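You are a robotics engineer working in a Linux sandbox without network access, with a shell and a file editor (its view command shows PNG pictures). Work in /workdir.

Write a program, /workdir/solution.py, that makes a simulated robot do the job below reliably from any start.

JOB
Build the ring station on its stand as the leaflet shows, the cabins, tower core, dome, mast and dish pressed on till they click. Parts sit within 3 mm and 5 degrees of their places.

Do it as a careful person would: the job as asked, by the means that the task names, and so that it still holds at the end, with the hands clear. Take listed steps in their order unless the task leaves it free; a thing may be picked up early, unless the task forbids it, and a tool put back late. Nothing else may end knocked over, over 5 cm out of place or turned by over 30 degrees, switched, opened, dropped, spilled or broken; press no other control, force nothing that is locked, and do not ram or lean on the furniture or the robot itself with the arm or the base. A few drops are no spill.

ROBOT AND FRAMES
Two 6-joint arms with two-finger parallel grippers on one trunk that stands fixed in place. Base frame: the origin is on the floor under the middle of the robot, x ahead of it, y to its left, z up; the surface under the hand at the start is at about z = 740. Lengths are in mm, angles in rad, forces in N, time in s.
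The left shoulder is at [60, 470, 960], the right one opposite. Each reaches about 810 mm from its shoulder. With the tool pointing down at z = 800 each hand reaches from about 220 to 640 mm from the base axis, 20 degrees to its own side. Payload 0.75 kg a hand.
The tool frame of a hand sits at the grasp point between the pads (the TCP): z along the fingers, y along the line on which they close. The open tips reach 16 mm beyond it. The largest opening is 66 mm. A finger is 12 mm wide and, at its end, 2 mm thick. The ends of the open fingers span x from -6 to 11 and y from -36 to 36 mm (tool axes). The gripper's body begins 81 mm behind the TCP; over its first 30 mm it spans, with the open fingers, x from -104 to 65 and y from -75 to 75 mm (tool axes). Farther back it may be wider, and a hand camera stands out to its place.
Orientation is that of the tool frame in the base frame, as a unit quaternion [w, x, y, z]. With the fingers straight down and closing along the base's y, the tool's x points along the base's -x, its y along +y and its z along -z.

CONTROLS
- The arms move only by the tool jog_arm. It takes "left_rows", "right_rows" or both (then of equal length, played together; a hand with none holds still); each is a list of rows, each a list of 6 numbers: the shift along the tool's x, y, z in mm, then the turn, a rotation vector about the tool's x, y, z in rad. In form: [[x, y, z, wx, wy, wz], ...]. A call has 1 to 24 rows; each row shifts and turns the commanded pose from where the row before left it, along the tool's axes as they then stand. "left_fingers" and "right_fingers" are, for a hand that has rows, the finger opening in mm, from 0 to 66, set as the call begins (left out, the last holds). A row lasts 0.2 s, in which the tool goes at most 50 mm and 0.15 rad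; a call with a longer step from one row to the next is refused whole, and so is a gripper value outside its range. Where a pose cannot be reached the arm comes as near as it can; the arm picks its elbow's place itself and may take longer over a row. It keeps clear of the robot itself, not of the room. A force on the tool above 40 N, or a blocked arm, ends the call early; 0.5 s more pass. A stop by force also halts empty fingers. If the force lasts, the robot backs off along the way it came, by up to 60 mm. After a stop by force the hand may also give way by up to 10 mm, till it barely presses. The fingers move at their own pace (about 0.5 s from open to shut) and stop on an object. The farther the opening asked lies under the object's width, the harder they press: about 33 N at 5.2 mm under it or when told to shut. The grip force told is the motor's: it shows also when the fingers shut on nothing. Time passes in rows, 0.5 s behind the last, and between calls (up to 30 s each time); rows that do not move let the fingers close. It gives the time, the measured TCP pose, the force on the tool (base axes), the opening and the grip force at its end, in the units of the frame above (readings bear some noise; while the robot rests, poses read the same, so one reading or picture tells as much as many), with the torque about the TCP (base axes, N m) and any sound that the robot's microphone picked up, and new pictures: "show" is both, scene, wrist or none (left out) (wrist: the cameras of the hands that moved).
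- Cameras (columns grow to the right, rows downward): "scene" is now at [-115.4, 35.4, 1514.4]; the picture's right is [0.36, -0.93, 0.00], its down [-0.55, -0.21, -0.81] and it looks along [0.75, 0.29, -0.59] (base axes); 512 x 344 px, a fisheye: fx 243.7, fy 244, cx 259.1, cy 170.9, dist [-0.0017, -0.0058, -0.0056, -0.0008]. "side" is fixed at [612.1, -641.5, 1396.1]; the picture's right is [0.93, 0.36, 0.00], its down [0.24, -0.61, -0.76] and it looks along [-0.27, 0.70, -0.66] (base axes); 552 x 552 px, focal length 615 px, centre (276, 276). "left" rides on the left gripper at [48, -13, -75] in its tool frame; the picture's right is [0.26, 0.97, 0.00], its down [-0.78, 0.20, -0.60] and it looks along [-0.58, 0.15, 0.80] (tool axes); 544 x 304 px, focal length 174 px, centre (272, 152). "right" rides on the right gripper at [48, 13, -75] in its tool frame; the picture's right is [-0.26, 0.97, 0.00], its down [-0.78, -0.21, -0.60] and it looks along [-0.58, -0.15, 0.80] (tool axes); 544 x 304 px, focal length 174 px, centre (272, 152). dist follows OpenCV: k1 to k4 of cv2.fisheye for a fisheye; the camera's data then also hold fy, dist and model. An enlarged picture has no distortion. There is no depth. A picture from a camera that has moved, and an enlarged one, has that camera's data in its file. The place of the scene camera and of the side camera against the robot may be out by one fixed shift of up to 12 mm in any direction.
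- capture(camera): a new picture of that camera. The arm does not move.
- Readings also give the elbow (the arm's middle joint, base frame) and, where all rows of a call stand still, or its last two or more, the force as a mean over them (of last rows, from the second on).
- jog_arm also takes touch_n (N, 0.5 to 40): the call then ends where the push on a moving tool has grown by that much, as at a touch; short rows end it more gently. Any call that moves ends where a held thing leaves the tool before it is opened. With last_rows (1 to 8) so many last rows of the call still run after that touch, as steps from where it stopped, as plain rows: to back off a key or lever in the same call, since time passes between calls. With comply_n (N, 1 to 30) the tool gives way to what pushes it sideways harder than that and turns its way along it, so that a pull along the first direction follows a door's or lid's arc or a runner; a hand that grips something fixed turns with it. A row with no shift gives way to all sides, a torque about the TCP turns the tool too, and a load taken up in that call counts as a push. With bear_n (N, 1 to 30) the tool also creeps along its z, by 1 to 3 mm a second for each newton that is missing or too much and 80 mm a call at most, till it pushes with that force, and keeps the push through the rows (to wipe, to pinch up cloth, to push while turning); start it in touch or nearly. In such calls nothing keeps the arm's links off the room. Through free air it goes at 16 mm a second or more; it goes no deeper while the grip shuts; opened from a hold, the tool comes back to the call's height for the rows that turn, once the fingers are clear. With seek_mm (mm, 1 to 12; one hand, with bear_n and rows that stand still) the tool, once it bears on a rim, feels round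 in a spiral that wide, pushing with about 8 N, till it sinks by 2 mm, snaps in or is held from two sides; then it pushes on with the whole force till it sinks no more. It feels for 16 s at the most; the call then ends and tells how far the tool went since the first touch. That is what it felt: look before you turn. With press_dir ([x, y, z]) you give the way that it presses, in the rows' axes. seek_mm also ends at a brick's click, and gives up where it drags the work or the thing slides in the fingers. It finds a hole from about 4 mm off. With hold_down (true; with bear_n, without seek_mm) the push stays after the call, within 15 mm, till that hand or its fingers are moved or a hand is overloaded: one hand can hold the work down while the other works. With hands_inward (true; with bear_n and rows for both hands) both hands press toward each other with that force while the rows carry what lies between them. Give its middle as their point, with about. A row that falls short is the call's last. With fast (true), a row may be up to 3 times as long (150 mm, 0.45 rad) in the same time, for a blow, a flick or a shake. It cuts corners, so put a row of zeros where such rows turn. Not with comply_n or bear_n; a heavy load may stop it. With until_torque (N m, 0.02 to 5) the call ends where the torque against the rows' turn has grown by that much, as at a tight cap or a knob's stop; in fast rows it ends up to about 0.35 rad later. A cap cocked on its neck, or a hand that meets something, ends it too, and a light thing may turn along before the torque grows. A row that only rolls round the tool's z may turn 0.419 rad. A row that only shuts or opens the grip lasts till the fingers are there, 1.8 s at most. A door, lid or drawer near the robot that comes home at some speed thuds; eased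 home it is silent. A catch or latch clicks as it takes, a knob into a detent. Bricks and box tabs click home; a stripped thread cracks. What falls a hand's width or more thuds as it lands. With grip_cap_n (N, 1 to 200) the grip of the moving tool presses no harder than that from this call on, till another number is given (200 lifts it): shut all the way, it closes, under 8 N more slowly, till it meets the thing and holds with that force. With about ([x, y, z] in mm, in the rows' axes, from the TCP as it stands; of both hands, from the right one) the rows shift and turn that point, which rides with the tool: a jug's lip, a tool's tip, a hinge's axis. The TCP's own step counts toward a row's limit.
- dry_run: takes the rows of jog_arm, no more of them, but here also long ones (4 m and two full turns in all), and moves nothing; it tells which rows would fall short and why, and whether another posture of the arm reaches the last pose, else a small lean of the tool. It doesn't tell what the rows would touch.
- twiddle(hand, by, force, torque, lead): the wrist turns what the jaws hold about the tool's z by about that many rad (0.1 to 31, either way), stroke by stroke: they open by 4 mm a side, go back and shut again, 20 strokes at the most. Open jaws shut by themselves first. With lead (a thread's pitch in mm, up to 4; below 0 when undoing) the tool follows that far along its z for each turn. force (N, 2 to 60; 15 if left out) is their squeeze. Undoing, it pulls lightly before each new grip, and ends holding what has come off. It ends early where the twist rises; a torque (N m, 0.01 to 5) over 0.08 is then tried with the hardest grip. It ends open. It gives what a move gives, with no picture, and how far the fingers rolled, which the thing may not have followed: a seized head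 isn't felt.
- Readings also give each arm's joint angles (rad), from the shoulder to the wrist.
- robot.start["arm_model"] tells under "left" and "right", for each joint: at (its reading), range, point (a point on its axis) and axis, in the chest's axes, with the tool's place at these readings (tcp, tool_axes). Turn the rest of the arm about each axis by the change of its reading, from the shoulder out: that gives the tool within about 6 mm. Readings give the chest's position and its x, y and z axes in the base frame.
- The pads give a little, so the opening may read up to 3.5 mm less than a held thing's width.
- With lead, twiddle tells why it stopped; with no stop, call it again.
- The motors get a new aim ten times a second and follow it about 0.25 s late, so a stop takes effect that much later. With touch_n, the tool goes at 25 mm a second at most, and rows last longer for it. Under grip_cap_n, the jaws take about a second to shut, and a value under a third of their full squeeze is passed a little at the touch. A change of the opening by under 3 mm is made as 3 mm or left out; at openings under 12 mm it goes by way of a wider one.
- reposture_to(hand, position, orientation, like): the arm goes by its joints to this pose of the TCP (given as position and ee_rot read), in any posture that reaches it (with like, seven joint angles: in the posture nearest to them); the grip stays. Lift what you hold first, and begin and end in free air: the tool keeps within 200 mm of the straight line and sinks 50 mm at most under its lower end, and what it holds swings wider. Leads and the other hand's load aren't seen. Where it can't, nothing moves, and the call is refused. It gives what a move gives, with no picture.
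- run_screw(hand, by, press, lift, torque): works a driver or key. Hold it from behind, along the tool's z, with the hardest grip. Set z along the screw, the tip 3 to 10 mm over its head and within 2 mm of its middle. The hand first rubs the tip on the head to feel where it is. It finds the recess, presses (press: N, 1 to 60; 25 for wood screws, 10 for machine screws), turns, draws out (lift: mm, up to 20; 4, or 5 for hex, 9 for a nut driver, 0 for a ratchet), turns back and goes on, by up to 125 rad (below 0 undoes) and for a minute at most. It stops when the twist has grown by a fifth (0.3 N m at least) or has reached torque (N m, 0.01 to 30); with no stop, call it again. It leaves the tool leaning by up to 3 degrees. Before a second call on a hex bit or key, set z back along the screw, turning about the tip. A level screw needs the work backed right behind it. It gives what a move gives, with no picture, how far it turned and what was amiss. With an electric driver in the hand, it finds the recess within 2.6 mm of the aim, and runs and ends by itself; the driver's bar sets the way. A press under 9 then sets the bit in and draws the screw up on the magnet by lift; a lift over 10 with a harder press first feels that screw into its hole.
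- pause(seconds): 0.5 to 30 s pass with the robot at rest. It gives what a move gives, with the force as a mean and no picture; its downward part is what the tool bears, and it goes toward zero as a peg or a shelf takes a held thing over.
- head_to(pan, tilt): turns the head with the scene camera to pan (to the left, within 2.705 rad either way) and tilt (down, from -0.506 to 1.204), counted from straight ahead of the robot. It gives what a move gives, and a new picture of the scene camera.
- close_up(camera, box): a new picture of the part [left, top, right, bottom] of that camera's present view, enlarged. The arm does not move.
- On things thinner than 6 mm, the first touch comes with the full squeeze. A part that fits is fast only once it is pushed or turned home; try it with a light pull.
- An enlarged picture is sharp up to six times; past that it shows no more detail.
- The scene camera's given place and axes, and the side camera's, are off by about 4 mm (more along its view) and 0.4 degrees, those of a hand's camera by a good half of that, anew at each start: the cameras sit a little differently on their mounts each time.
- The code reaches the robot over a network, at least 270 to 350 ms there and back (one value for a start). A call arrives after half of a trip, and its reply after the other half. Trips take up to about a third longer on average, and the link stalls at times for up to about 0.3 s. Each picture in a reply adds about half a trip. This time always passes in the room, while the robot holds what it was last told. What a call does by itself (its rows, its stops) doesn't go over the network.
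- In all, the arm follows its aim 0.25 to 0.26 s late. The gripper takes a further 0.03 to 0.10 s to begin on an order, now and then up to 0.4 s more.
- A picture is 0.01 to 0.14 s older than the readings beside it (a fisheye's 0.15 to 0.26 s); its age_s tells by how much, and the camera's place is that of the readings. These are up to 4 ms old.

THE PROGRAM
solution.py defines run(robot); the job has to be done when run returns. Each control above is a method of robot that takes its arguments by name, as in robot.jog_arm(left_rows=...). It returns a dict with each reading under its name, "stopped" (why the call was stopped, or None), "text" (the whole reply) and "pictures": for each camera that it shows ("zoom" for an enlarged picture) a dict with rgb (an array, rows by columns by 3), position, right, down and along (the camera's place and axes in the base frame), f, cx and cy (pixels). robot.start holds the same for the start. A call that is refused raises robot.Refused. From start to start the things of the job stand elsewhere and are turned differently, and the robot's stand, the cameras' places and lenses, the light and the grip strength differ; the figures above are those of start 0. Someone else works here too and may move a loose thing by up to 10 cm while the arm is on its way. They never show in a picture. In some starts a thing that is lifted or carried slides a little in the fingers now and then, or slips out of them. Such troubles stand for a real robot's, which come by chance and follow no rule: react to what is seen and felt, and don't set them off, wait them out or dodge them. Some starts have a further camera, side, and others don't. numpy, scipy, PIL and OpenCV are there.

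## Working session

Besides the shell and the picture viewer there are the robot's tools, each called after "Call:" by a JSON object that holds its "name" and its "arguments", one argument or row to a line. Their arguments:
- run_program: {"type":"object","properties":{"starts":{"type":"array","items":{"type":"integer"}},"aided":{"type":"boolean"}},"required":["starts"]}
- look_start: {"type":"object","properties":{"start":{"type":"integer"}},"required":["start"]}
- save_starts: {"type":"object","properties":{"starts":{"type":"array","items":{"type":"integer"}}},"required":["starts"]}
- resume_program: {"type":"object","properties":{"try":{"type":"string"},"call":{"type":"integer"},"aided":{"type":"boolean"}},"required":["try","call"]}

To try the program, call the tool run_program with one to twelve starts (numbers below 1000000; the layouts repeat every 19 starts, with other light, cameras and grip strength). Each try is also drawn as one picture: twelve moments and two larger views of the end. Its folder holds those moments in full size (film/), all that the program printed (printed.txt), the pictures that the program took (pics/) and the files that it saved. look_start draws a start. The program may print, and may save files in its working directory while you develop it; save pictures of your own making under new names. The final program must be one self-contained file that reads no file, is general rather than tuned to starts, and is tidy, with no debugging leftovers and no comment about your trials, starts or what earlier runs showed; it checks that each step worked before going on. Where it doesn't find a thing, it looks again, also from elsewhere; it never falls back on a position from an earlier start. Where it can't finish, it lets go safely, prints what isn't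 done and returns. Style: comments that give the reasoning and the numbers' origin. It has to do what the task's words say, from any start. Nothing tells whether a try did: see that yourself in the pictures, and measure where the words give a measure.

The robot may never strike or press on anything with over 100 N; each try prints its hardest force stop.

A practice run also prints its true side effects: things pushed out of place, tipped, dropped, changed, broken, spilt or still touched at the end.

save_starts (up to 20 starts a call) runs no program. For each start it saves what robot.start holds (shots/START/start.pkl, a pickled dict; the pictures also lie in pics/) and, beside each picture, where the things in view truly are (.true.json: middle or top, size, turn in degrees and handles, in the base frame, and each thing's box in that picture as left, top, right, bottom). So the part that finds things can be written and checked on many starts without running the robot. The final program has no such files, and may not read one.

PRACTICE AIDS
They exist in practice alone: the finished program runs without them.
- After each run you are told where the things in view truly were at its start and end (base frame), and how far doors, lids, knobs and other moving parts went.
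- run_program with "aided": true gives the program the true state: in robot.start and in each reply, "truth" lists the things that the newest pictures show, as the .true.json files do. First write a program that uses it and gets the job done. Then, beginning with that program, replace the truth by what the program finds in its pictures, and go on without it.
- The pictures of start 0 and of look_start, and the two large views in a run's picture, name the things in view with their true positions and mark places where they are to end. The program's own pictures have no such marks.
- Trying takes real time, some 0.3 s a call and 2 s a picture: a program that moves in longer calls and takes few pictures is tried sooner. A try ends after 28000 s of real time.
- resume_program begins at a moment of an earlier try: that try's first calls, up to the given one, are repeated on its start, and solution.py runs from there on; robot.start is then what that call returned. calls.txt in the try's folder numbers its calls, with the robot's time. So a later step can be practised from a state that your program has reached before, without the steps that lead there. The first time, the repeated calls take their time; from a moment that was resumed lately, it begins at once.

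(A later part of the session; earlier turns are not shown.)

View /tmp/m.png

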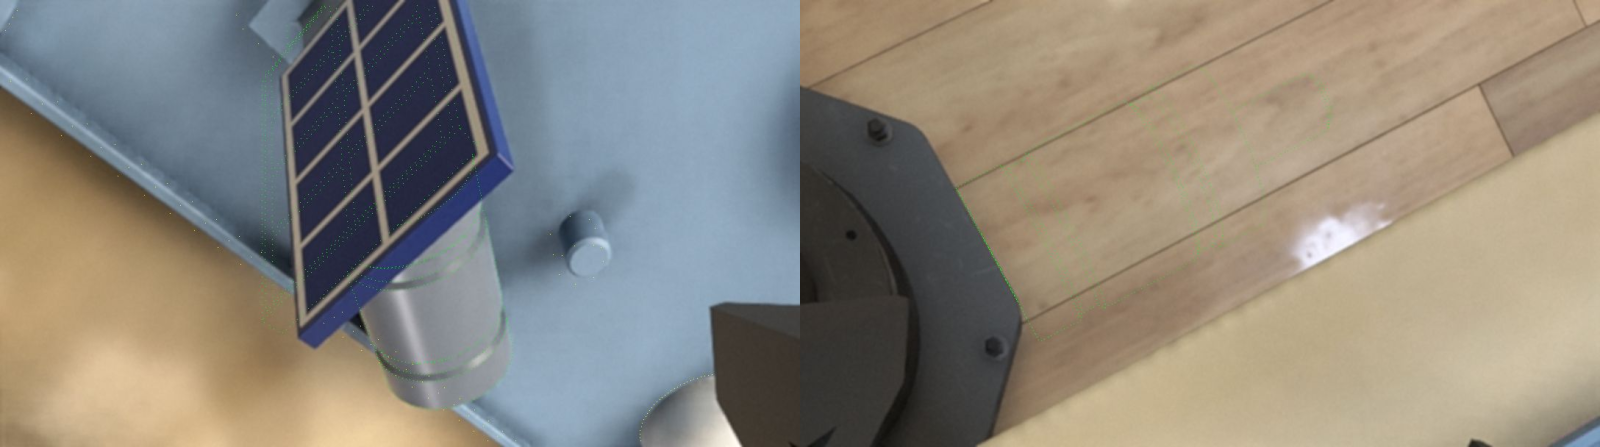

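```bash
cd /workdir; cat solution.py; wc -l src/*.py; ls runs | tail -30
```

```text
import sys; sys.path[:0]=['/workdir/src','/workdir/dev']
import devrun
def run(robot): devrun.run(robot,most=12)
   211 src/a_geo.py
   133 src/b_models.py
   298 src/c_vis.py
   282 src/d_arm.py
   446 src/e_scene.py
   465 src/f_plan.py
   213 src/g_job.py
   642 src/h_build.py
  2690 total
044_start31
044_start32
044_start37
045_start51
045_start54
046_start38
046_start39
046_start40
046_start41
046_start42
046_start43
046_start44
046_start45
046_start46
046_start47
046_start48
046_start50
047_start40
048_start49
048_start52
048_start53
048_start55
048_start56
048_start59
048_start60
048_start62
048_start64
048_start69
048_start70
048_start73
```

```bash
cd /workdir; cat src/h_build.py
```

```text
from g_job import *

# ---------------------------------------------------------------------------------------------
# Taking parts and fitting them
# ---------------------------------------------------------------------------------------------

# Forces (N) tried in turn on a part that has to click. The arm stops itself at a reading of 40 N.
CLICK_FORCES = (8, 12, 16, 20, 24, 28)
# Where a part that won't go on is tried next (mm along and across the camera's line of sight). The chamfers
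# catch it from about 1.5 mm off.
RETRIES = [(0, 0), (0, 0), (1.4, 0), (-1.4, 0), (0, 1.4), (0, -1.4), (2.8, 0), (-2.8, 0)]
PADS = shift(*TIP - 4 * UP)     # where the fingers bear on a part, and about which it swings
DEGREES = np.array([1, 1, 1, 57.3, 57.3, 57.3])     #DEBUG


class Held:
    """A part in a hand. P is its pose in the tool's frame, and usual where it is expected to stay."""

    def __init__(self, thing, grasp, source, P):
        self.thing, self.kind, self.grasp, self.width, self.source = thing, thing.kind, grasp, grasp.width, source
        self.P = self.usual = P
        self.deliveries = 0
        self.balked = False       # whether it has met something where there should have been room

    def barely(self):
        """Whether it has slid so far that the fingertips hold it by less than 4 mm."""
        points = carry(self.P, self.kind.skin)
        points = points[np.abs(points[:, 0] - TIP[0]) < 6]
        return not (points[np.abs(points[:, 1]) > self.width / 2 - 1.5, 2] < TIP[2] - 4).any()


class Handler(Workplace):
    """The single operations: taking a part, setting it down, fitting it, pressing it home."""

    def __init__(self, robot):
        super().__init__(robot)
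        self.planner = Planner(self.scene, self.arms)
        self.lost_at = None       # where the hand was when it last missed a part

    def look_at(self, arm, thing):
        view = arm.look(np.r_[thing.points(), ball(thing.centre, thing.kind.radius * .6 + 12)])
        return view.variant(cover=self.scene.beside(thing))

    def inspect(self, arm, thing):
        """Finds a part and its surroundings exactly with the hand's camera."""
        kind, scene = thing.kind, self.scene
        if thing.place is not None:
            self.find_station(arm)
            return
        scene.refresh(arm.look(ball(thing.centre, 85)))
        view, fixed = self.look_at(arm, thing), scene.holder_of(kind, thing.T) is not None

        def refine(T):
            """Lying flat is the rule; a tilt, as on a tray's rim, has to be borne out clearly better."""
            if thing.fallen:
                return Fit(kind.shape, [view], T, doubt_from(T, T @ shift(*kind.middle), .5, 1))
            flat = scene.resting(kind, T)
            cov = doubt(flat, (4, 4, .8), (1, 1, 2) if fixed else (.2, .2, 8))      # a panel leans a little in its holder
            fit = Fit(kind.shape, [view], locate(kind.shape, view, flat, cov, 10, rad([0] if fixed else [-10, 0, 10])).T, cov)
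            if not fixed:
                cov = doubt(flat, (4, 4, 3), (7, 7, 8))
                tilted = Fit(kind.shape, [view], fit.T, cov, Fit(kind.shape, [view], fit.T, cov).T, 1)
                fit = tilted if tilted.match > fit.match + .06 else fit
            return fit

        def worth(fit):
            """A fit that floats over the floor, or is sunk in it, has the part lying in a way that it doesn't."""
            points = carry(fit.T, kind.skin)
            grounded = thing.fallen or abs((points[:, 2] - scene.floor(points)).min()) < 7
            near = norm(carry(fit.T, kind.middle) - thing.centre) < 30
            return fit.match * fit.count / (fit.count + 20) * near * (1 if grounded else .4)
        fit = refine(thing.T)
        if worth(fit) < .62 and not fixed and not thing.fallen:       # the survey may have mistaken how it lies
            small = view.shrunk(1.4 * norm(thing.centre - view.camera[:3, 3]) / view.f)
            guesses = scene.candidates(small, kind, small.project(thing.centre), kind.free_rests)
            fit = max([fit] + [refine(t.T) for t in sorted(guesses, key=lambda t: -t.merit)[:3]], key=worth)
        if kind.name == 'core' or kind.name in ONE_WAY_UP and not thing.fallen:
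            # These look much the same when turned over, the core about the middle of its barrel. A segment's plain
            # underside fits its top as well, whereas the windows, a quarter of the top's edges, fit only there.
            pivot = shift(0, 0, 22) if kind.name == 'core' else shift(*kind.middle)
            flipped = refine(fit.T @ pivot @ OVER @ inv(pivot))
            fit = max(fit, flipped, key=lambda f: worth(f) * (1.15 if kind.name == 'segment' and f.T[2, 2] > 0 else 1))
        say('inspect', kind.name, 'match %.2f n %d' % (fit.match, fit.count), carry(fit.T, kind.middle) - thing.centre, 'tilt %.1f' % np.degrees(angle(fit.T[:3, 2], UP)), show=(view, [(kind.shape, fit.T)] + [(t.kind.shape, t.T) for t in scene.trays + scene.loose if t is not thing]))    #DEBUG
        if worth(fit) < .45 or scene.at_ring(thing) and not thing.fallen:
            scene.forget(thing)
            scene.phantoms.append(thing)
            self.search_around(thing.centre)
            raise Trouble(f'the {kind.name} is not where it was')
        thing.T, thing.merit = fit.T, max(thing.merit, worth(fit))

    def look_pose(self, arm, plan):
        """Backed off from a grasp, so that the part shows above the fingers in the picture."""
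        space, T = Space(self.scene), plan.tool
        if 0 < plan.grasp.width < 5:        # from there a plate would show edge on, which tells little
            T = min((T @ about_x(a) for a in (-.45, .45)), key=lambda U: arm.strain(U @ shift(0, 0, -75)))
        for lift, back in ((0, 75), (20, 75), (40, 50), (70, 50), (70, 20), (110, 50), (110, 0)):
            L = arm.within_reach(shift(0, 0, lift) @ T @ shift(0, 0, -back))
            q = arm.joints_for(L)
            clear = space.gap(L, 0, 66, False) > 15 and self.lowest(arm, L) > TABLE + 45 and arm.plate_gap(L, q) > 10
            if clear and q[4] > LOW[4]:
                break
        return L

    def approach(self, plan):
        """Looks at the part and plans again with what shows. Gives None if another move may now be better."""
        arm, thing = plan.arm, plan.thing
        for _ in range(3):
            planned = plan.tool
            self.travel(arm, self.look_pose(arm, plan), 66)
            self.inspect(arm, thing)
            again = self.planner.move(thing, arm)
            if again is None or again.cost > plan.cost + 6 and thing.looks < 2:
                thing.looks += 1
                return None
            plan = again
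            if not differ(planned, plan.tool, 25, 30):
                break
        return plan

    def pick(self, plan):
        arm, thing, kind, grasp, T = plan.arm, plan.thing, plan.thing.kind, plan.grasp, plan.tool
        say('pick', arm.name, kind.name, 'cost %.1f' % plan.cost, 'lean %.0f' % np.degrees(angle(T[:3, 2], -UP)), 'width', grasp.width, 'skew', np.degrees(turn_of(grasp.skew)), carry(T, TIP), 'relay' if plan.place is None else '')    #DEBUG
        way_out = self.scene.way_out(thing)
        back = -T[:3, 2] if way_out.any() else UP
        arm.line(arm.within_reach(shift(*24 * back) @ T), 20, opening=grasp.opening)
        arm.settle(shift(*18 * back) @ T, TIP, (1.2, 1.2, 3, .02, .02, .02), 2)
        # A last look, since the part may have been moved while the hand came down.
        view = self.look_at(arm, thing)
        fit = Fit(kind.shape, [view], thing.T, doubt(thing.T, (1.5, 1.5, .7), (.2, .2, .1 if grasp.width < 5 else 1.5)))
        say('second', 'match %.2f n %d' % (fit.match, fit.count), fit.T[:3, 3] - thing.T[:3, 3], show=(view, [(kind.shape, fit.T)]))    #DEBUG
        if fit.count > 40 and fit.match < .35:
            raise Trouble(f'the {kind.name} has moved')
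        pads = carry(T, TIP)
        moved = shift(*carry(fit.T @ inv(thing.T), pads) - pads) if fit.count > 40 and fit.match > .6 else pose()
        T = moved @ T
        thing.failed.append((arm, grasp))       # until it proves otherwise
        arm.settle(shift(*16 * back) @ T, TIP, (.8, .8, 3, .02, .02, .02), 2)
        arm.line(shift(*2 * back) @ T, 6)
        if arm.miss(T, TIP)[2] > -8:
            arm.settle(T, TIP, (.8, .8, .7, .025, .025, .025), 3)
        say('at grasp', arm.miss(T, TIP) * DEGREES, arm.force)    #DEBUG
        if arm.miss(T, TIP)[2] < -3:
            raise Trouble(f'something keeps the hand from the {kind.name}')
        # The closing fingers centre the part and square it up; only the error within their plane remains.
        off = inv(arm.tool() @ PADS) @ T @ PADS
        P = PADS @ shift(off[0, 3], 0, off[2, 3]) @ about_y(turn_of(off)[1]) @ inv(grasp.G @ PADS)
        arm.grip(0)
        say('gripped', arm.opening)    #DEBUG
        if not max(1, grasp.width - 4) < arm.opening < grasp.width + 2.5:
            self.let_go(arm, grasp.opening)
            raise Trouble(f'the {kind.name} was not caught')
        thing.relays += thing.place is not None
        self.scene.forget(thing)
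        arm.held, taken = Held(thing, grasp, moved @ plan.source, P), arm.tool()
        for step in [10 * UP, 10 * UP + way_out] * bool(way_out.any()) + [35 * UP + way_out]:
            arm.line(arm.within_reach(shift(*step) @ taken), 6)
        self.still_held(arm)
        if self.tray_lifted(arm):
            arm.line(taken, 4)
            self.scene.loose.append(thing)
            self.let_go(arm, grasp.opening)
            raise Trouble(f'the tray came up with the {kind.name}')
        self.see_held(arm)      # its edges are clearer over the tray than over the dark stand
        thing.failed.pop()

    def drag(self, plan):
        """Stretched out, the arm gives about 2 mm to the newton; each try aims a little deeper into the part's top."""
        arm, thing, T, way = plan.arm, plan.thing, plan.tool, (plan.target - plan.source)[:3, 3]
        thing.relays += 1
        arm.line(arm.within_reach(shift(0, 0, 20) @ T), 15, opening=0)
        arm.settle(shift(0, 0, 6) @ T, TIP, (1.2, 1.2, 2, .03, .03, .03), 3)
        depth = min(3 + thing.relays, 8) * UP
        arm.follow([arm.joints_for(shift(*share * way - depth) @ T) for share in np.linspace(0, 1, 6)], 4)
        say('dragged', way, arm.miss(shift(*way) @ T, TIP) * DEGREES, arm.force)    #DEBUG
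        arm.rise(45, 12)
        thing.T = shift(*way) @ thing.T

    def tray_lifted(self, arm):
        """A part that binds on its peg or in its holder takes the light tray with it."""
        for tray in self.scene.trays:
            if tray.kind.name == 'tower_tray' and (np.abs(inv(tray.T) @ arm.held.source)[:2, 3] < tray.kind.half[:2]).all():
                cover = self.scene.solids() + [(arm.held.kind.shape, arm.tool() @ arm.held.P)]
                view = arm.look(tray.points()).variant(cover=cover)
                lying = Fit(tray.kind.shape, [view], tray.T, doubt(tray.T, (4, 4, .7), (.2, .2, 2)))
                say('tray', 'match %.2f n %d' % (lying.match, lying.count), apart(tray.T, lying.T) * DEGREES, show=(view, [(tray.kind.shape, lying.T)]))    #DEBUG
                if lying.count > 120 and lying.match < .45:
                    cov = doubt(tray.T, (6, 6, 12), (6, 6, 3))
                    raised = max((Fit(tray.kind.shape, [view], shift(0, 0, z) @ tray.T, cov) for z in (5, 15, 25)),
                                 key=lambda f: f.score)
                    say('tray raised', 'match %.2f n %d' % (raised.match, raised.count), apart(tray.T, raised.T) * DEGREES)    #DEBUG
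                    return raised.match > lying.match + .1 and carry(raised.T, tray.kind.skin)[:, 2].max() > TABLE + 18
        return False

    def let_go(self, arm, opening):
        arm.held = None
        arm.grip(opening)
        if abs(arm.tool()[2, 1]) > .3:      # one finger lies under the part, and has to be drawn out
            arm.line(arm.within_reach(arm.tool() @ shift(0, 0, -35)), 8)
        arm.rise(45, 12)

    def still_held(self, arm):
        if arm.opening < max(1, arm.held.width - 4):
            name, arm.held, self.lost_at = arm.held.kind.name, None, arm.tool()[:3, 3]
            raise Trouble(f'the {name} slipped out')

    def see_held(self, arm, view=None):
        """Measures how the part sits in the fingers. The pads leave it little freedom but to slide and swing between them."""
        self.still_held(arm)
        held = arm.held
        inside = (view or arm.look(carry(arm.tool() @ held.P, held.kind.skin), 1.5)).variant(arm.eye)
        play = .1 if held.width < 5 else 1        # a plate lies quite flat on them

        def fit_near(P, mm, swing):
            """It may also be turned a little about what was the vertical when it was taken."""
            cov = (doubt_from(P, PADS, (mm, .5 * play, mm), (.12, swing, .12))
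                   + doubt(P, 0, (0, 0, 1.5 * play), (P @ inv(held.source))[:3, :3]))
            return Fit(held.kind.shape, [inside], P, cov)
        # Unless it clearly has moved, it still sits as it did. That goes above all for its tilt: seen from above,
        # several degrees of it change the picture no more than a shadow does. Only the long panel shows it well.
        least = .7 if held.kind.name == 'panel' else .12
        fit = fit_near(held.usual, 1, least)
        for other, margin in ((fit_near(held.usual, 3, least), .05), (fit_near(held.usual, 3, 4), .1)):
            if other.match > fit.match + margin:
                fit = other
        if fit.match < .6:
            for a in rad(np.arange(-45, 46, 3 if play < 1 else 9)):
                swung = PADS @ about_y(a) @ inv(PADS) @ held.usual
                other = fit_near(swung if play < 1 else sweep(held.kind.shape, swung, inside, inside.f / 12)[1], 2, 4)
                if other.match > max(.65, fit.match + .1) and other.count > fit.count / 2:
                    fit = other
        if fit.match > .6 and differ(held.usual, fit.T, 2, 2):
            held.usual = fit.T
            fit = fit_near(held.usual, 1, least)
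        say('held', 'match %.2f n %d' % (fit.match, fit.count), np.kron(np.eye(2), held.P[:3, :3]) @ apart(held.P, fit.T) * DEGREES, show=(inside, [(held.kind.shape, fit.T)]) if fit.match < .7 or play < 1 else None)    #DEBUG
        if fit.match > .5:
            held.P = fit.T

    def see_station(self, view, T, mm, degrees, without=None, insist=False):
        """The station's pose as this picture has it, or None. It takes up what calibration has left of the arm's errors."""
        cover = [(arm.held.kind.shape, view.tool @ arm.held.P) for arm in self.arms if arm.held]
        cover += [(without.kind.shape, T @ without.place)] if without else []
        shape = self.scene.station_without(without) if without else self.scene.station
        cov = doubt(T, (mm, mm, .7), (.15, .15, degrees)) + doubt_from(T, view.tool, .6, .25)
        fit = Fit(shape, [view.variant(cover=cover)], T, cov)
        say('station', 'match %.2f n %d' % (fit.match, fit.count), apart(T, fit.T) * DEGREES, show=(view.variant(cover=cover), [(shape, fit.T)] + cover))    #DEBUG
< truncated lines 246-349 >
... within = np.array([.3, .3, .6, .008, .008, .05 if kind.symmetry == ROUND else .35 / kind.radius])

        def height():
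            return -arm.miss(seat, foot)[2]
        for goal in heights:
            if height() > goal + .5:
                arm.step(shift(0, 0, goal) @ seat, foot, within, free=False)
                say('lowered', goal, arm.miss(seat, foot) * DEGREES, arm.force)    #DEBUG
        for force in forces:
            if height() < heights[-1] + 1.3:
                break
            arm.bear(shift(0, 0, height()) @ seat, foot, -force * UP)
            say('pushed', force, arm.miss(seat, foot) * DEGREES, arm.force)    #DEBUG
        return height() < heights[-1] + 1.3

    def press(self, arm, T, point, forces):
        """Bears down with that point of the tool, at about T, ever harder until a click is heard."""
        clicks = arm.clicks
        # The ring overhangs the stand's foot by 20 mm; a push that slants inward there keeps it from tipping.
        out = (carry(T, point) - self.scene.stand.T[:3, 3]) * (1, 1, 0)
        way = -UP - .18 * unit(out) * (norm(out) > 60)
        for force in forces:
            height = -arm.miss(T, point)[2]
            if arm.clicks > clicks or height < -4:
                break
            arm.bear(shift(0, 0, height) @ T, point, force * way)
            say('pressed', force, arm.miss(T, point) * DEGREES, arm.force)    #DEBUG
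        arm.bear(shift(0, 0, -arm.miss(T, point)[2]) @ T, point, 0 * way)
        say('relaxed', arm.miss(T, point) * DEGREES, arm.force)    #DEBUG

    def thread(self, arm, seat):
        """Lowers the lined-up part onto its pegs. Gives the seat as they define it, or None if the part sticks."""
        kind, foot = arm.held.kind, arm.held.P[:3, 3]
        if not self.lower(arm, seat, kind.entry + np.array([1, -1.5, -4.5]), (3, 6)):
            return None
        seat, end = shift(*-arm.miss(seat, foot)[:2], 0) @ seat, 3 if kind.clicks else .5
        self.lower(arm, seat, np.r_[np.arange(kind.entry - 8, end + 1.5, -4), end], (5, 10))
        height, before = -arm.miss(seat, foot)[2], arm.held.P
        if height < 4.3:
            return seat
        # A part that has gone well down without giving in the fingers is on its pegs and merely binds there.
        self.see_held(arm)
        return seat if height < kind.entry - 7 and not differ(before, arm.held.P, 2.5, 3) else None

    def fit_in(self, arm, plan):
        """Lines the held part up with its place, lowers it onto its pegs and presses it home."""
        scene, held, kind, thing = self.scene, arm.held, arm.held.kind, arm.held.thing
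        place, clicks = inv(scene.stand.T) @ plan.target, arm.clicks
        for k, (along, across) in enumerate(RETRIES):
            if k % 2 == 0:
                if k:
                    self.hover(arm, arm.tool())
                stand = self.find_station(arm)
            ahead = unit(arm.tool()[:3, :3] @ SIGHT * (1, 1, 0))
            aimed = self.line_up(arm, place, stand, along * ahead + across * np.cross(UP, ahead))
            seat = self.thread(arm, aimed)
            if seat is not None or arm.clicks > clicks:
                break
            arm.rise(kind.entry + 10 + arm.miss(aimed, held.P[:3, 3])[2], 5)
        else:
            thing.failed.append((arm, held.grasp))
            held.balked = True
            raise Trouble(f'the {kind.name} would not go on')
        scene.put_on(thing, plan.place)
        try:
            if arm.clicks == clicks:
                self.press(arm, seat, held.P[:3, 3], CLICK_FORCES if kind.clicks else (4,))
                thing.home = not kind.clicks and arm.miss(seat, held.P[:3, 3])[2] > -2
        finally:
            self.let_go(arm, held.width + 2 * RELEASE)
            thing.clicked = arm.clicks > clicks
        self.check_fitted(arm, thing)

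    def fit_seated(self, views, thing):
        """Fits a part on its pegs, at any height. views are pairs of a picture and the station's pose in it."""
        kind, others = thing.kind, self.scene.station_without(thing)
        views = [v.variant(inv(stand) @ v.camera, [(others, pose())]) for v, stand in views]
        fits = [Fit(kind.shape, views, shift(0, 0, z) @ thing.place, doubt(thing.place, (.8, .8, 2.5), 2))
                for z in np.arange(0, kind.entry, 5)]
        fit = max(fits, key=lambda f: f.score - 3 * abs(f.T[2, 3] - thing.place[2, 3]))       # in doubt, it is seated
        say('placed', kind.name, 'clicked' * thing.clicked, 'match %.2f n %d' % (fit.match, fit.count), apart(thing.place, fit.T) * DEGREES, show=(views[0], [(kind.shape, fit.T)]) if len(views) == 1 else None)    #DEBUG
        return fit

    def check_fitted(self, arm, thing):
        """Looks whether a part is on its pegs, and whether it is all the way down."""
        scene, kind = self.scene, thing.kind
        view = arm.look(np.r_[thing.points(), ball(thing.centre, 45)], 1.2)
        stand = self.see_station(view, scene.stand.T, 2, 1, thing)
        fit = self.fit_seated([(view, scene.stand.T if stand is None else stand)], thing)
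        if fit.match < .45 and not thing.clicked:
            scene.forget(thing)
            self.lost_at = thing.centre
            raise Trouble(f'the {kind.name} is not in its place')
        thing.high = max(0, fit.T[2, 3] - thing.place[2, 3])
        thing.home = thing.home or thing.clicked or thing.high < 2 and not kind.clicks

    def press_home(self, thing):
        """Presses on top of a part that is on its pegs but hasn't clicked or gone right down."""
        thing.pushes += 1
        plan = self.planner.pressing(thing)
        if plan is None:
            raise Trouble(f'the {thing.kind.name} cannot be pressed on')
        arm, place = plan.arm, inv(self.scene.stand.T) @ plan.target
        self.hover(arm, shift(0, 0, thing.high + 12) @ plan.target @ plan.grasp.G)
        arm.grip(plan.grasp.width)
        clicks, T = arm.clicks, self.find_station(arm, thing) @ place @ plan.grasp.G
        self.come_down(arm, shift(0, 0, thing.high + 8) @ T)
        arm.settle(shift(0, 0, thing.high + 3) @ T, TIP, (.4, .4, 1, .02, .02, .03))
        arm.line(shift(0, 0, -1) @ T, 2)
        self.press(arm, T, TIP, CLICK_FORCES if thing.kind.clicks else (5, 10))
        thing.clicked = thing.clicked or arm.clicks > clicks
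        thing.home = not thing.kind.clicks and abs(arm.miss(T, TIP)[2]) < 2
        arm.rise(45, 12)
        arm.grip(40)
        self.check_fitted(arm, thing)


class Builder(Handler):
    """Decides what to do next from what is known, and takes stock anew after any trouble."""

    MOST_TROUBLES, MOST_MOVES = 30, 120

    def __init__(self, robot):
        super().__init__(robot)
        self.scanned = False        # whether the hands have looked over the table since a part was last missed
        self.reviewed = False       # whether they have looked the station over since there was cause to
        self.pops = 0

    def get_clear(self, arm):
        """Eases whatever push the hand is giving, and lifts it from among the parts."""
        if not arm.parked and self.scene.stand and self.lowest(arm, arm.tool()) < self.skyline() - 10:
            arm.command(arm.q - arm.lag(arm.q).mean(0))
            arm.rise(40, 10)

    def take_stock(self):
        """Gets the hands out of the way and surveys the table."""
        for arm in self.arms:
            self.get_clear(arm)
            if arm.held:
                self.still_held(arm)
        self.clear_view()
        self.reviewed = False
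        if self.scene.stand is None:
            self.scene.first_survey()
        elif any(arm.held for arm in self.arms):
            self.scene.move_stand(self.scene.stand_seen())
        else:
            self.scene.survey()
            self.scanned = self.scanned and not self.scene.lacks()

    def search(self, everywhere):
        """Scans the trays, and while parts are lacking, the place where one was missed, the station and the table round it."""
        scene = self.scene
        for point in [self.lost_at] * (self.lost_at is not None) + [scene.stand.centre] * everywhere:
            self.search_around(point)
        quarters = [scene.stand.centre + (x, y, 0) for x in (-60, 60) for y in (-60, 60)]
        spots = [t.centre for t in scene.trays] + quarters[::1 if everywhere else 3]
        for k, spot in enumerate([self.lost_at] * (self.lost_at is not None) + spots):
            if scene.lacks() or not scene.built and k < len(scene.trays):
                self.scan(self.arms[int(spot[1] < scene.stand.centre[1])], np.r_[spot[:2], TABLE])
        self.scanned, self.lost_at = True, None

    def seek(self, kind):
        """Looks farther afield for a kind of part that hasn't been found."""
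        self.scene.phantoms = self.scene.phantoms[len(self.scene.phantoms) // 2 + 1:]
        self.clear_view()
        self.scene.survey(ALL_TILES, 400)
        self.search(True)
        if not any(t.kind is kind for t in self.scene.loose):
            raise Trouble(f'no {kind.name} is to be seen')

    def review(self):
        """Looks the station over. What is gone has to be found again, and what stands high pressed."""
        scene = self.scene
        views = self.look_around(scene.stand.T[:3, 3] + 90 * UP, carry(scene.stand.T, scene.station.ends.reshape(-1, 3)), 2)
        views = [(view, self.see_station(view, scene.stand.T, 3, 1.5)) for view in views]
        views = [(view, stand) for view, stand in views if stand is not None]
        if not views:
            raise Trouble('the station is not where it was')
        covered = False      # the tower's highest part vouches for those under it, which it mostly hides
        for thing in scene.built[::-1]:
            in_tower = not thing.place[:2, 3].any()
            if in_tower and covered:
                continue
            fit = self.fit_seated(views, thing)
            high = fit.T[2, 3] - thing.place[2, 3]
            covered = covered or in_tower and fit.match > .55 and high < 2.5
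            if fit.count > 80 and fit.match < .3:
                scene.forget(thing)
                self.scanned = False
            elif fit.count > 80 and fit.match > .55 and high > 2.5:
                thing.high, thing.home = high, False
        self.reviewed = True

    def advance(self):
        """Does the next thing that is needed; False when nothing is left."""
        scene, kind = self.scene, self.scene.due()
        uncalibrated, holding = ([a for a in self.arms if test(a)] for test in (lambda a: not a.calibrated, lambda a: a.held))
        unpressed = [t for t in scene.built if not t.home and t.pushes < 2]
        things = [t for t in scene.loose if t.kind is kind]
        if uncalibrated:
            self.calibrate(uncalibrated[0])
        elif holding:
            self.deliver(self.planner.onward(holding[0], holding[0].held.deliveries < 4 and not holding[0].held.balked))
        elif sum(arm.pops for arm in self.arms) > self.pops:
            # Something has popped off. Whatever is still on its pegs and open from above is pressed again.
            self.review()
            self.pops, clicking = sum(arm.pops for arm in self.arms), [t for t in scene.built if t.kind.clicks]
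            for thing in [t for t in clicking if t.kind.name == 'cabin'] + clicking[-1:]:
                thing.home, thing.pushes = False, 1
        elif unpressed:
            self.press_home(unpressed[0])
        elif scene.built and not self.reviewed:
            self.review()
        elif kind is None:
            return False
        elif not self.scanned:
            self.search(False)
        elif not things:
            self.seek(kind)
        else:
            self.checkpoint(kind.name)    #DEBUG
            self.fetch(things)
        return True

    def fetch(self, things):
        """One move toward fitting one of the things. If none is found, the fingers may next brush past their neighbours."""
        plan = self.planner.plan([t for t in things if t.fallen]) or self.planner.plan(things)      # a fallen one is in the way
        if plan is None or plan.thing.looks > 4:
            self.planner.least = max(self.planner.least - 1.5, -5.5)
            self.scanned = False
            if plan is None:
                thing = min((t for t in things if not t.fallen), key=lambda t: t.merit, default=None)
                if thing:       # it may lie otherwise than it seemed
                    self.scene.forget(thing)
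                    self.search_around(thing.centre)
                raise Trouble(f'no hand can take the {things[0].kind.name}')
        plan = self.approach(plan)
        if plan and not plan.grasp.width:
            self.drag(plan)
            self.take_stock()
        elif plan:
            self.pick(plan)
            self.planner.least = -1.
            self.deliver(plan)
            # Parts that merely lie on their pegs are looked over before the next step locks them in.
            self.reviewed = self.scene.due() is things[0].kind or things[0].kind.clicks and self.scene.due() is not None

    def build(self):
        upset, troubles = self.scene.stand is None, 0
        for _ in range(self.MOST_MOVES):
            try:
                if upset:
                    self.take_stock()
                upset = False
                if not self.advance():
                    break
            except (Trouble, self.robot.Refused) as trouble:
                say('TROUBLE', trouble)    #DEBUG
                print(f'Taking stock: {trouble}.')
                upset, troubles = True, troubles + 1
                if troubles == self.MOST_TROUBLES:
                    break

    def finish(self):
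        """Sets down what is still held and takes the hands away. If setting down keeps failing, the fingers open there."""
        for attempt, arm in product(range(4), self.arms):
            try:
                if arm.held and attempt < 2:
                    self.deliver(self.planner.onward(arm, False))
                elif arm.held:
                    self.let_go(arm, 66)
                self.get_clear(arm)
                self.park(arm)
            except (Trouble, self.robot.Refused) as trouble:
                say('TROUBLE', trouble)    #DEBUG
                print(f'While clearing away: {trouble}.')

    def undone(self):
        lines = [f'{len(self.scene.open_places(KINDS[name]))} {name} not fitted'
                 for name, _ in STEPS if self.scene.open_places(KINDS[name])]
        return lines + [f'a {t.kind.name} has not gone home' for t in self.scene.built if not t.home]

    def checkpoint(self, name):    #DEBUG
        pass    #DEBUG


def run(robot):
    builder = Builder(robot)
    try:
        builder.build()
    finally:
        builder.finish()
    print('Not done: ' + '; '.join(builder.undone()) if builder.undone() else 'The station is built.')
```

```bash
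cd /workdir; sed -n 244,352p src/h_build.py
```

```text
        fit = Fit(shape, [view.variant(cover=cover)], T, cov)
        say('station', 'match %.2f n %d' % (fit.match, fit.count), apart(T, fit.T) * DEGREES, show=(view.variant(cover=cover), [(shape, fit.T)] + cover))    #DEBUG
        if insist and fit.match < .4 and fit.count > 100:
            raise Trouble('the stand has moved')
        # Shut fingers can hide nine tenths of it; the few edges left then have to match all the better.
        return fit.T if fit.match > .5 and fit.count > 60 or fit.match > .62 and fit.count > 35 else None

    def hover(self, arm, T):
        """Goes to a pose near T that is above the whole station, and backed off so that the fingers hide little of it."""
        for back in (35, 0):
            H = T @ shift(0, 0, -back)
            H = arm.within_reach(shift(0, 0, max(0, self.skyline() - 7 - self.lowest(arm, H))) @ H)
            q = arm.joints_for(H)
            if q[4] > LOW[4] and arm.plate_gap(H, q) > 10:
                break
        self.travel(arm, H)

    def find_station(self, arm, without=None):
        """The station's pose, seen from the hover."""
        stand = self.see_station(arm.look(self.scene.stand.points(), 1.1), self.scene.stand.T, 3, 1.5, without)
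        if stand is None:
            raise Trouble('the stand is not where it was')
        self.scene.move_stand(stand)
        return stand

    def come_down(self, arm, T):
        """From the hover across to straight above T, then down to it."""
        height = arm.tool()[2, 3] - T[2, 3]
        if height > 3 and norm(arm.tool()[:2, 3] - T[:2, 3]) > 6:
            arm.line(arm.within_reach(shift(0, 0, height) @ T), 15)
        arm.line(T, 12)

    def deliver(self, plan):
        """Brings the held part where the plan says, planning anew if it has slid in the fingers."""
        arm, held = plan.arm, plan.arm.held
        held.deliveries += 1
        for _ in range(3):
            if differ(inv(plan.grasp.G), held.P, 4, 6):
                # A part that is barely held is not carried in over the station.
                far = norm((arm.tool() - self.scene.stand.T)[:2, 3]) > 120
                plan = self.planner.onward(arm, plan.place is not None and not (far and held.barely()))
            before = held.P
            if plan.place is None:
                self.travel(arm, shift(0, 0, 35) @ plan.target @ plan.grasp.G)
            else:
                self.hover(arm, shift(0, 0, held.kind.entry + 12) @ plan.target @ inv(held.P))
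            self.see_held(arm)
            if not differ(before, held.P, 4, 6):
                break
        else:
            raise Trouble(f'the {held.kind.name} keeps sliding')
        self.set_down(arm, plan) if plan.place is None else self.fit_in(arm, plan)

    def set_down(self, arm, plan):
        held = arm.held
        P = inv(plan.grasp.G) if differ(inv(plan.grasp.G), held.P, 4, 6) else held.P
        T, foot = plan.target @ inv(P), carry(P, held.kind.middle)
        arm.line(shift(0, 0, 20) @ T, 8)
        for height in (18, 14, 10, 6, 2, -1):       # short steps, so that it presses but lightly on what it meets early
            arm.step(shift(0, 0, height) @ T, foot, (1.5, 1.5, .7, .015, .015, .05), free=False)
            if height < 18 and arm.miss(shift(0, 0, height) @ T, foot)[2] < -3:
                break
        self.still_held(arm)
        say('set down', held.kind.name, arm.miss(T, foot) * DEGREES)    #DEBUG
        if arm.miss(T, foot)[2] < -5 and not held.balked:
            held.balked = True
            self.planner.blocked.append(carry(plan.target, held.kind.middle)[:2])
            raise Trouble(f'something lies where the {held.kind.name} was to go')
        held.thing.T = self.scene.resting(held.kind, shift(*-arm.miss(T, foot)[:2], 0) @ plan.target)
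        held.thing.relays += 1
        held.thing.fallen = False
        self.scene.loose.append(held.thing)
        self.let_go(arm, release_opening(T, held.width, differ(held.thing.T, plan.target, 99, 20)))

    def line_up(self, arm, place, rough, offset):
        """Holds the part just over its pegs, and corrects by sight till it is in line. Gives the tool's pose with it seated."""
        held, kind, stand = arm.held, arm.held.kind, rough
        within = np.array([.3, .3, 1, .008, .008, .05 if kind.symmetry == ROUND else .35 / kind.radius])

        def seat():
            return shift(*offset) @ stand @ place @ inv(held.P)
        self.come_down(arm, shift(0, 0, kind.entry + 8) @ seat())
        for height in (4, 3, 3, 3):
            arm.settle(shift(0, 0, kind.entry + height) @ seat(), held.P[:3, 3], within, 3)
            if arm.miss(shift(0, 0, kind.entry + height) @ seat(), held.P[:3, 3])[2] < -5:
                held.balked = True
                raise Trouble(f'the {kind.name} meets something above its place')
            view = arm.look(np.r_[carry(arm.tool() @ held.P, kind.skin), ball(carry(stand @ place, kind.entry * UP), 30)], 1.15)
            before = held.P
            self.see_held(arm, view)
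            if differ(before, held.P, 4, 5):        # too much to be put right this close to the station
                raise Trouble(f'the {kind.name} has slid in the fingers')
            seen = self.see_station(view, rough, 1.2, .7, insist=True)
            stand = stand if seen is None else seen
            miss = arm.miss(shift(0, 0, kind.entry + height) @ seat(), held.P[:3, 3])
            say('miss', miss * DEGREES)    #DEBUG
            if norm(miss[:2]) < 1.5 and norm(miss[3:5]) < .03:
                break
        arm.settle(shift(0, 0, kind.entry + 2.5) @ seat(), held.P[:3, 3], within, 4)
        say('lined up', arm.miss(shift(0, 0, kind.entry + 2.5) @ seat(), held.P[:3, 3]) * DEGREES)    #DEBUG
        return seat()

    def lower(self, arm, seat, heights, forces):
        """Steps down through these heights over the seat. Where the part sticks it is pushed; False if it stays stuck."""
        kind, foot = arm.held.kind, arm.held.P[:3, 3]
        within = np.array([.3, .3, .6, .008, .008, .05 if kind.symmetry == ROUND else .35 / kind.radius])

        def height():
            return -arm.miss(seat, foot)[2]
```

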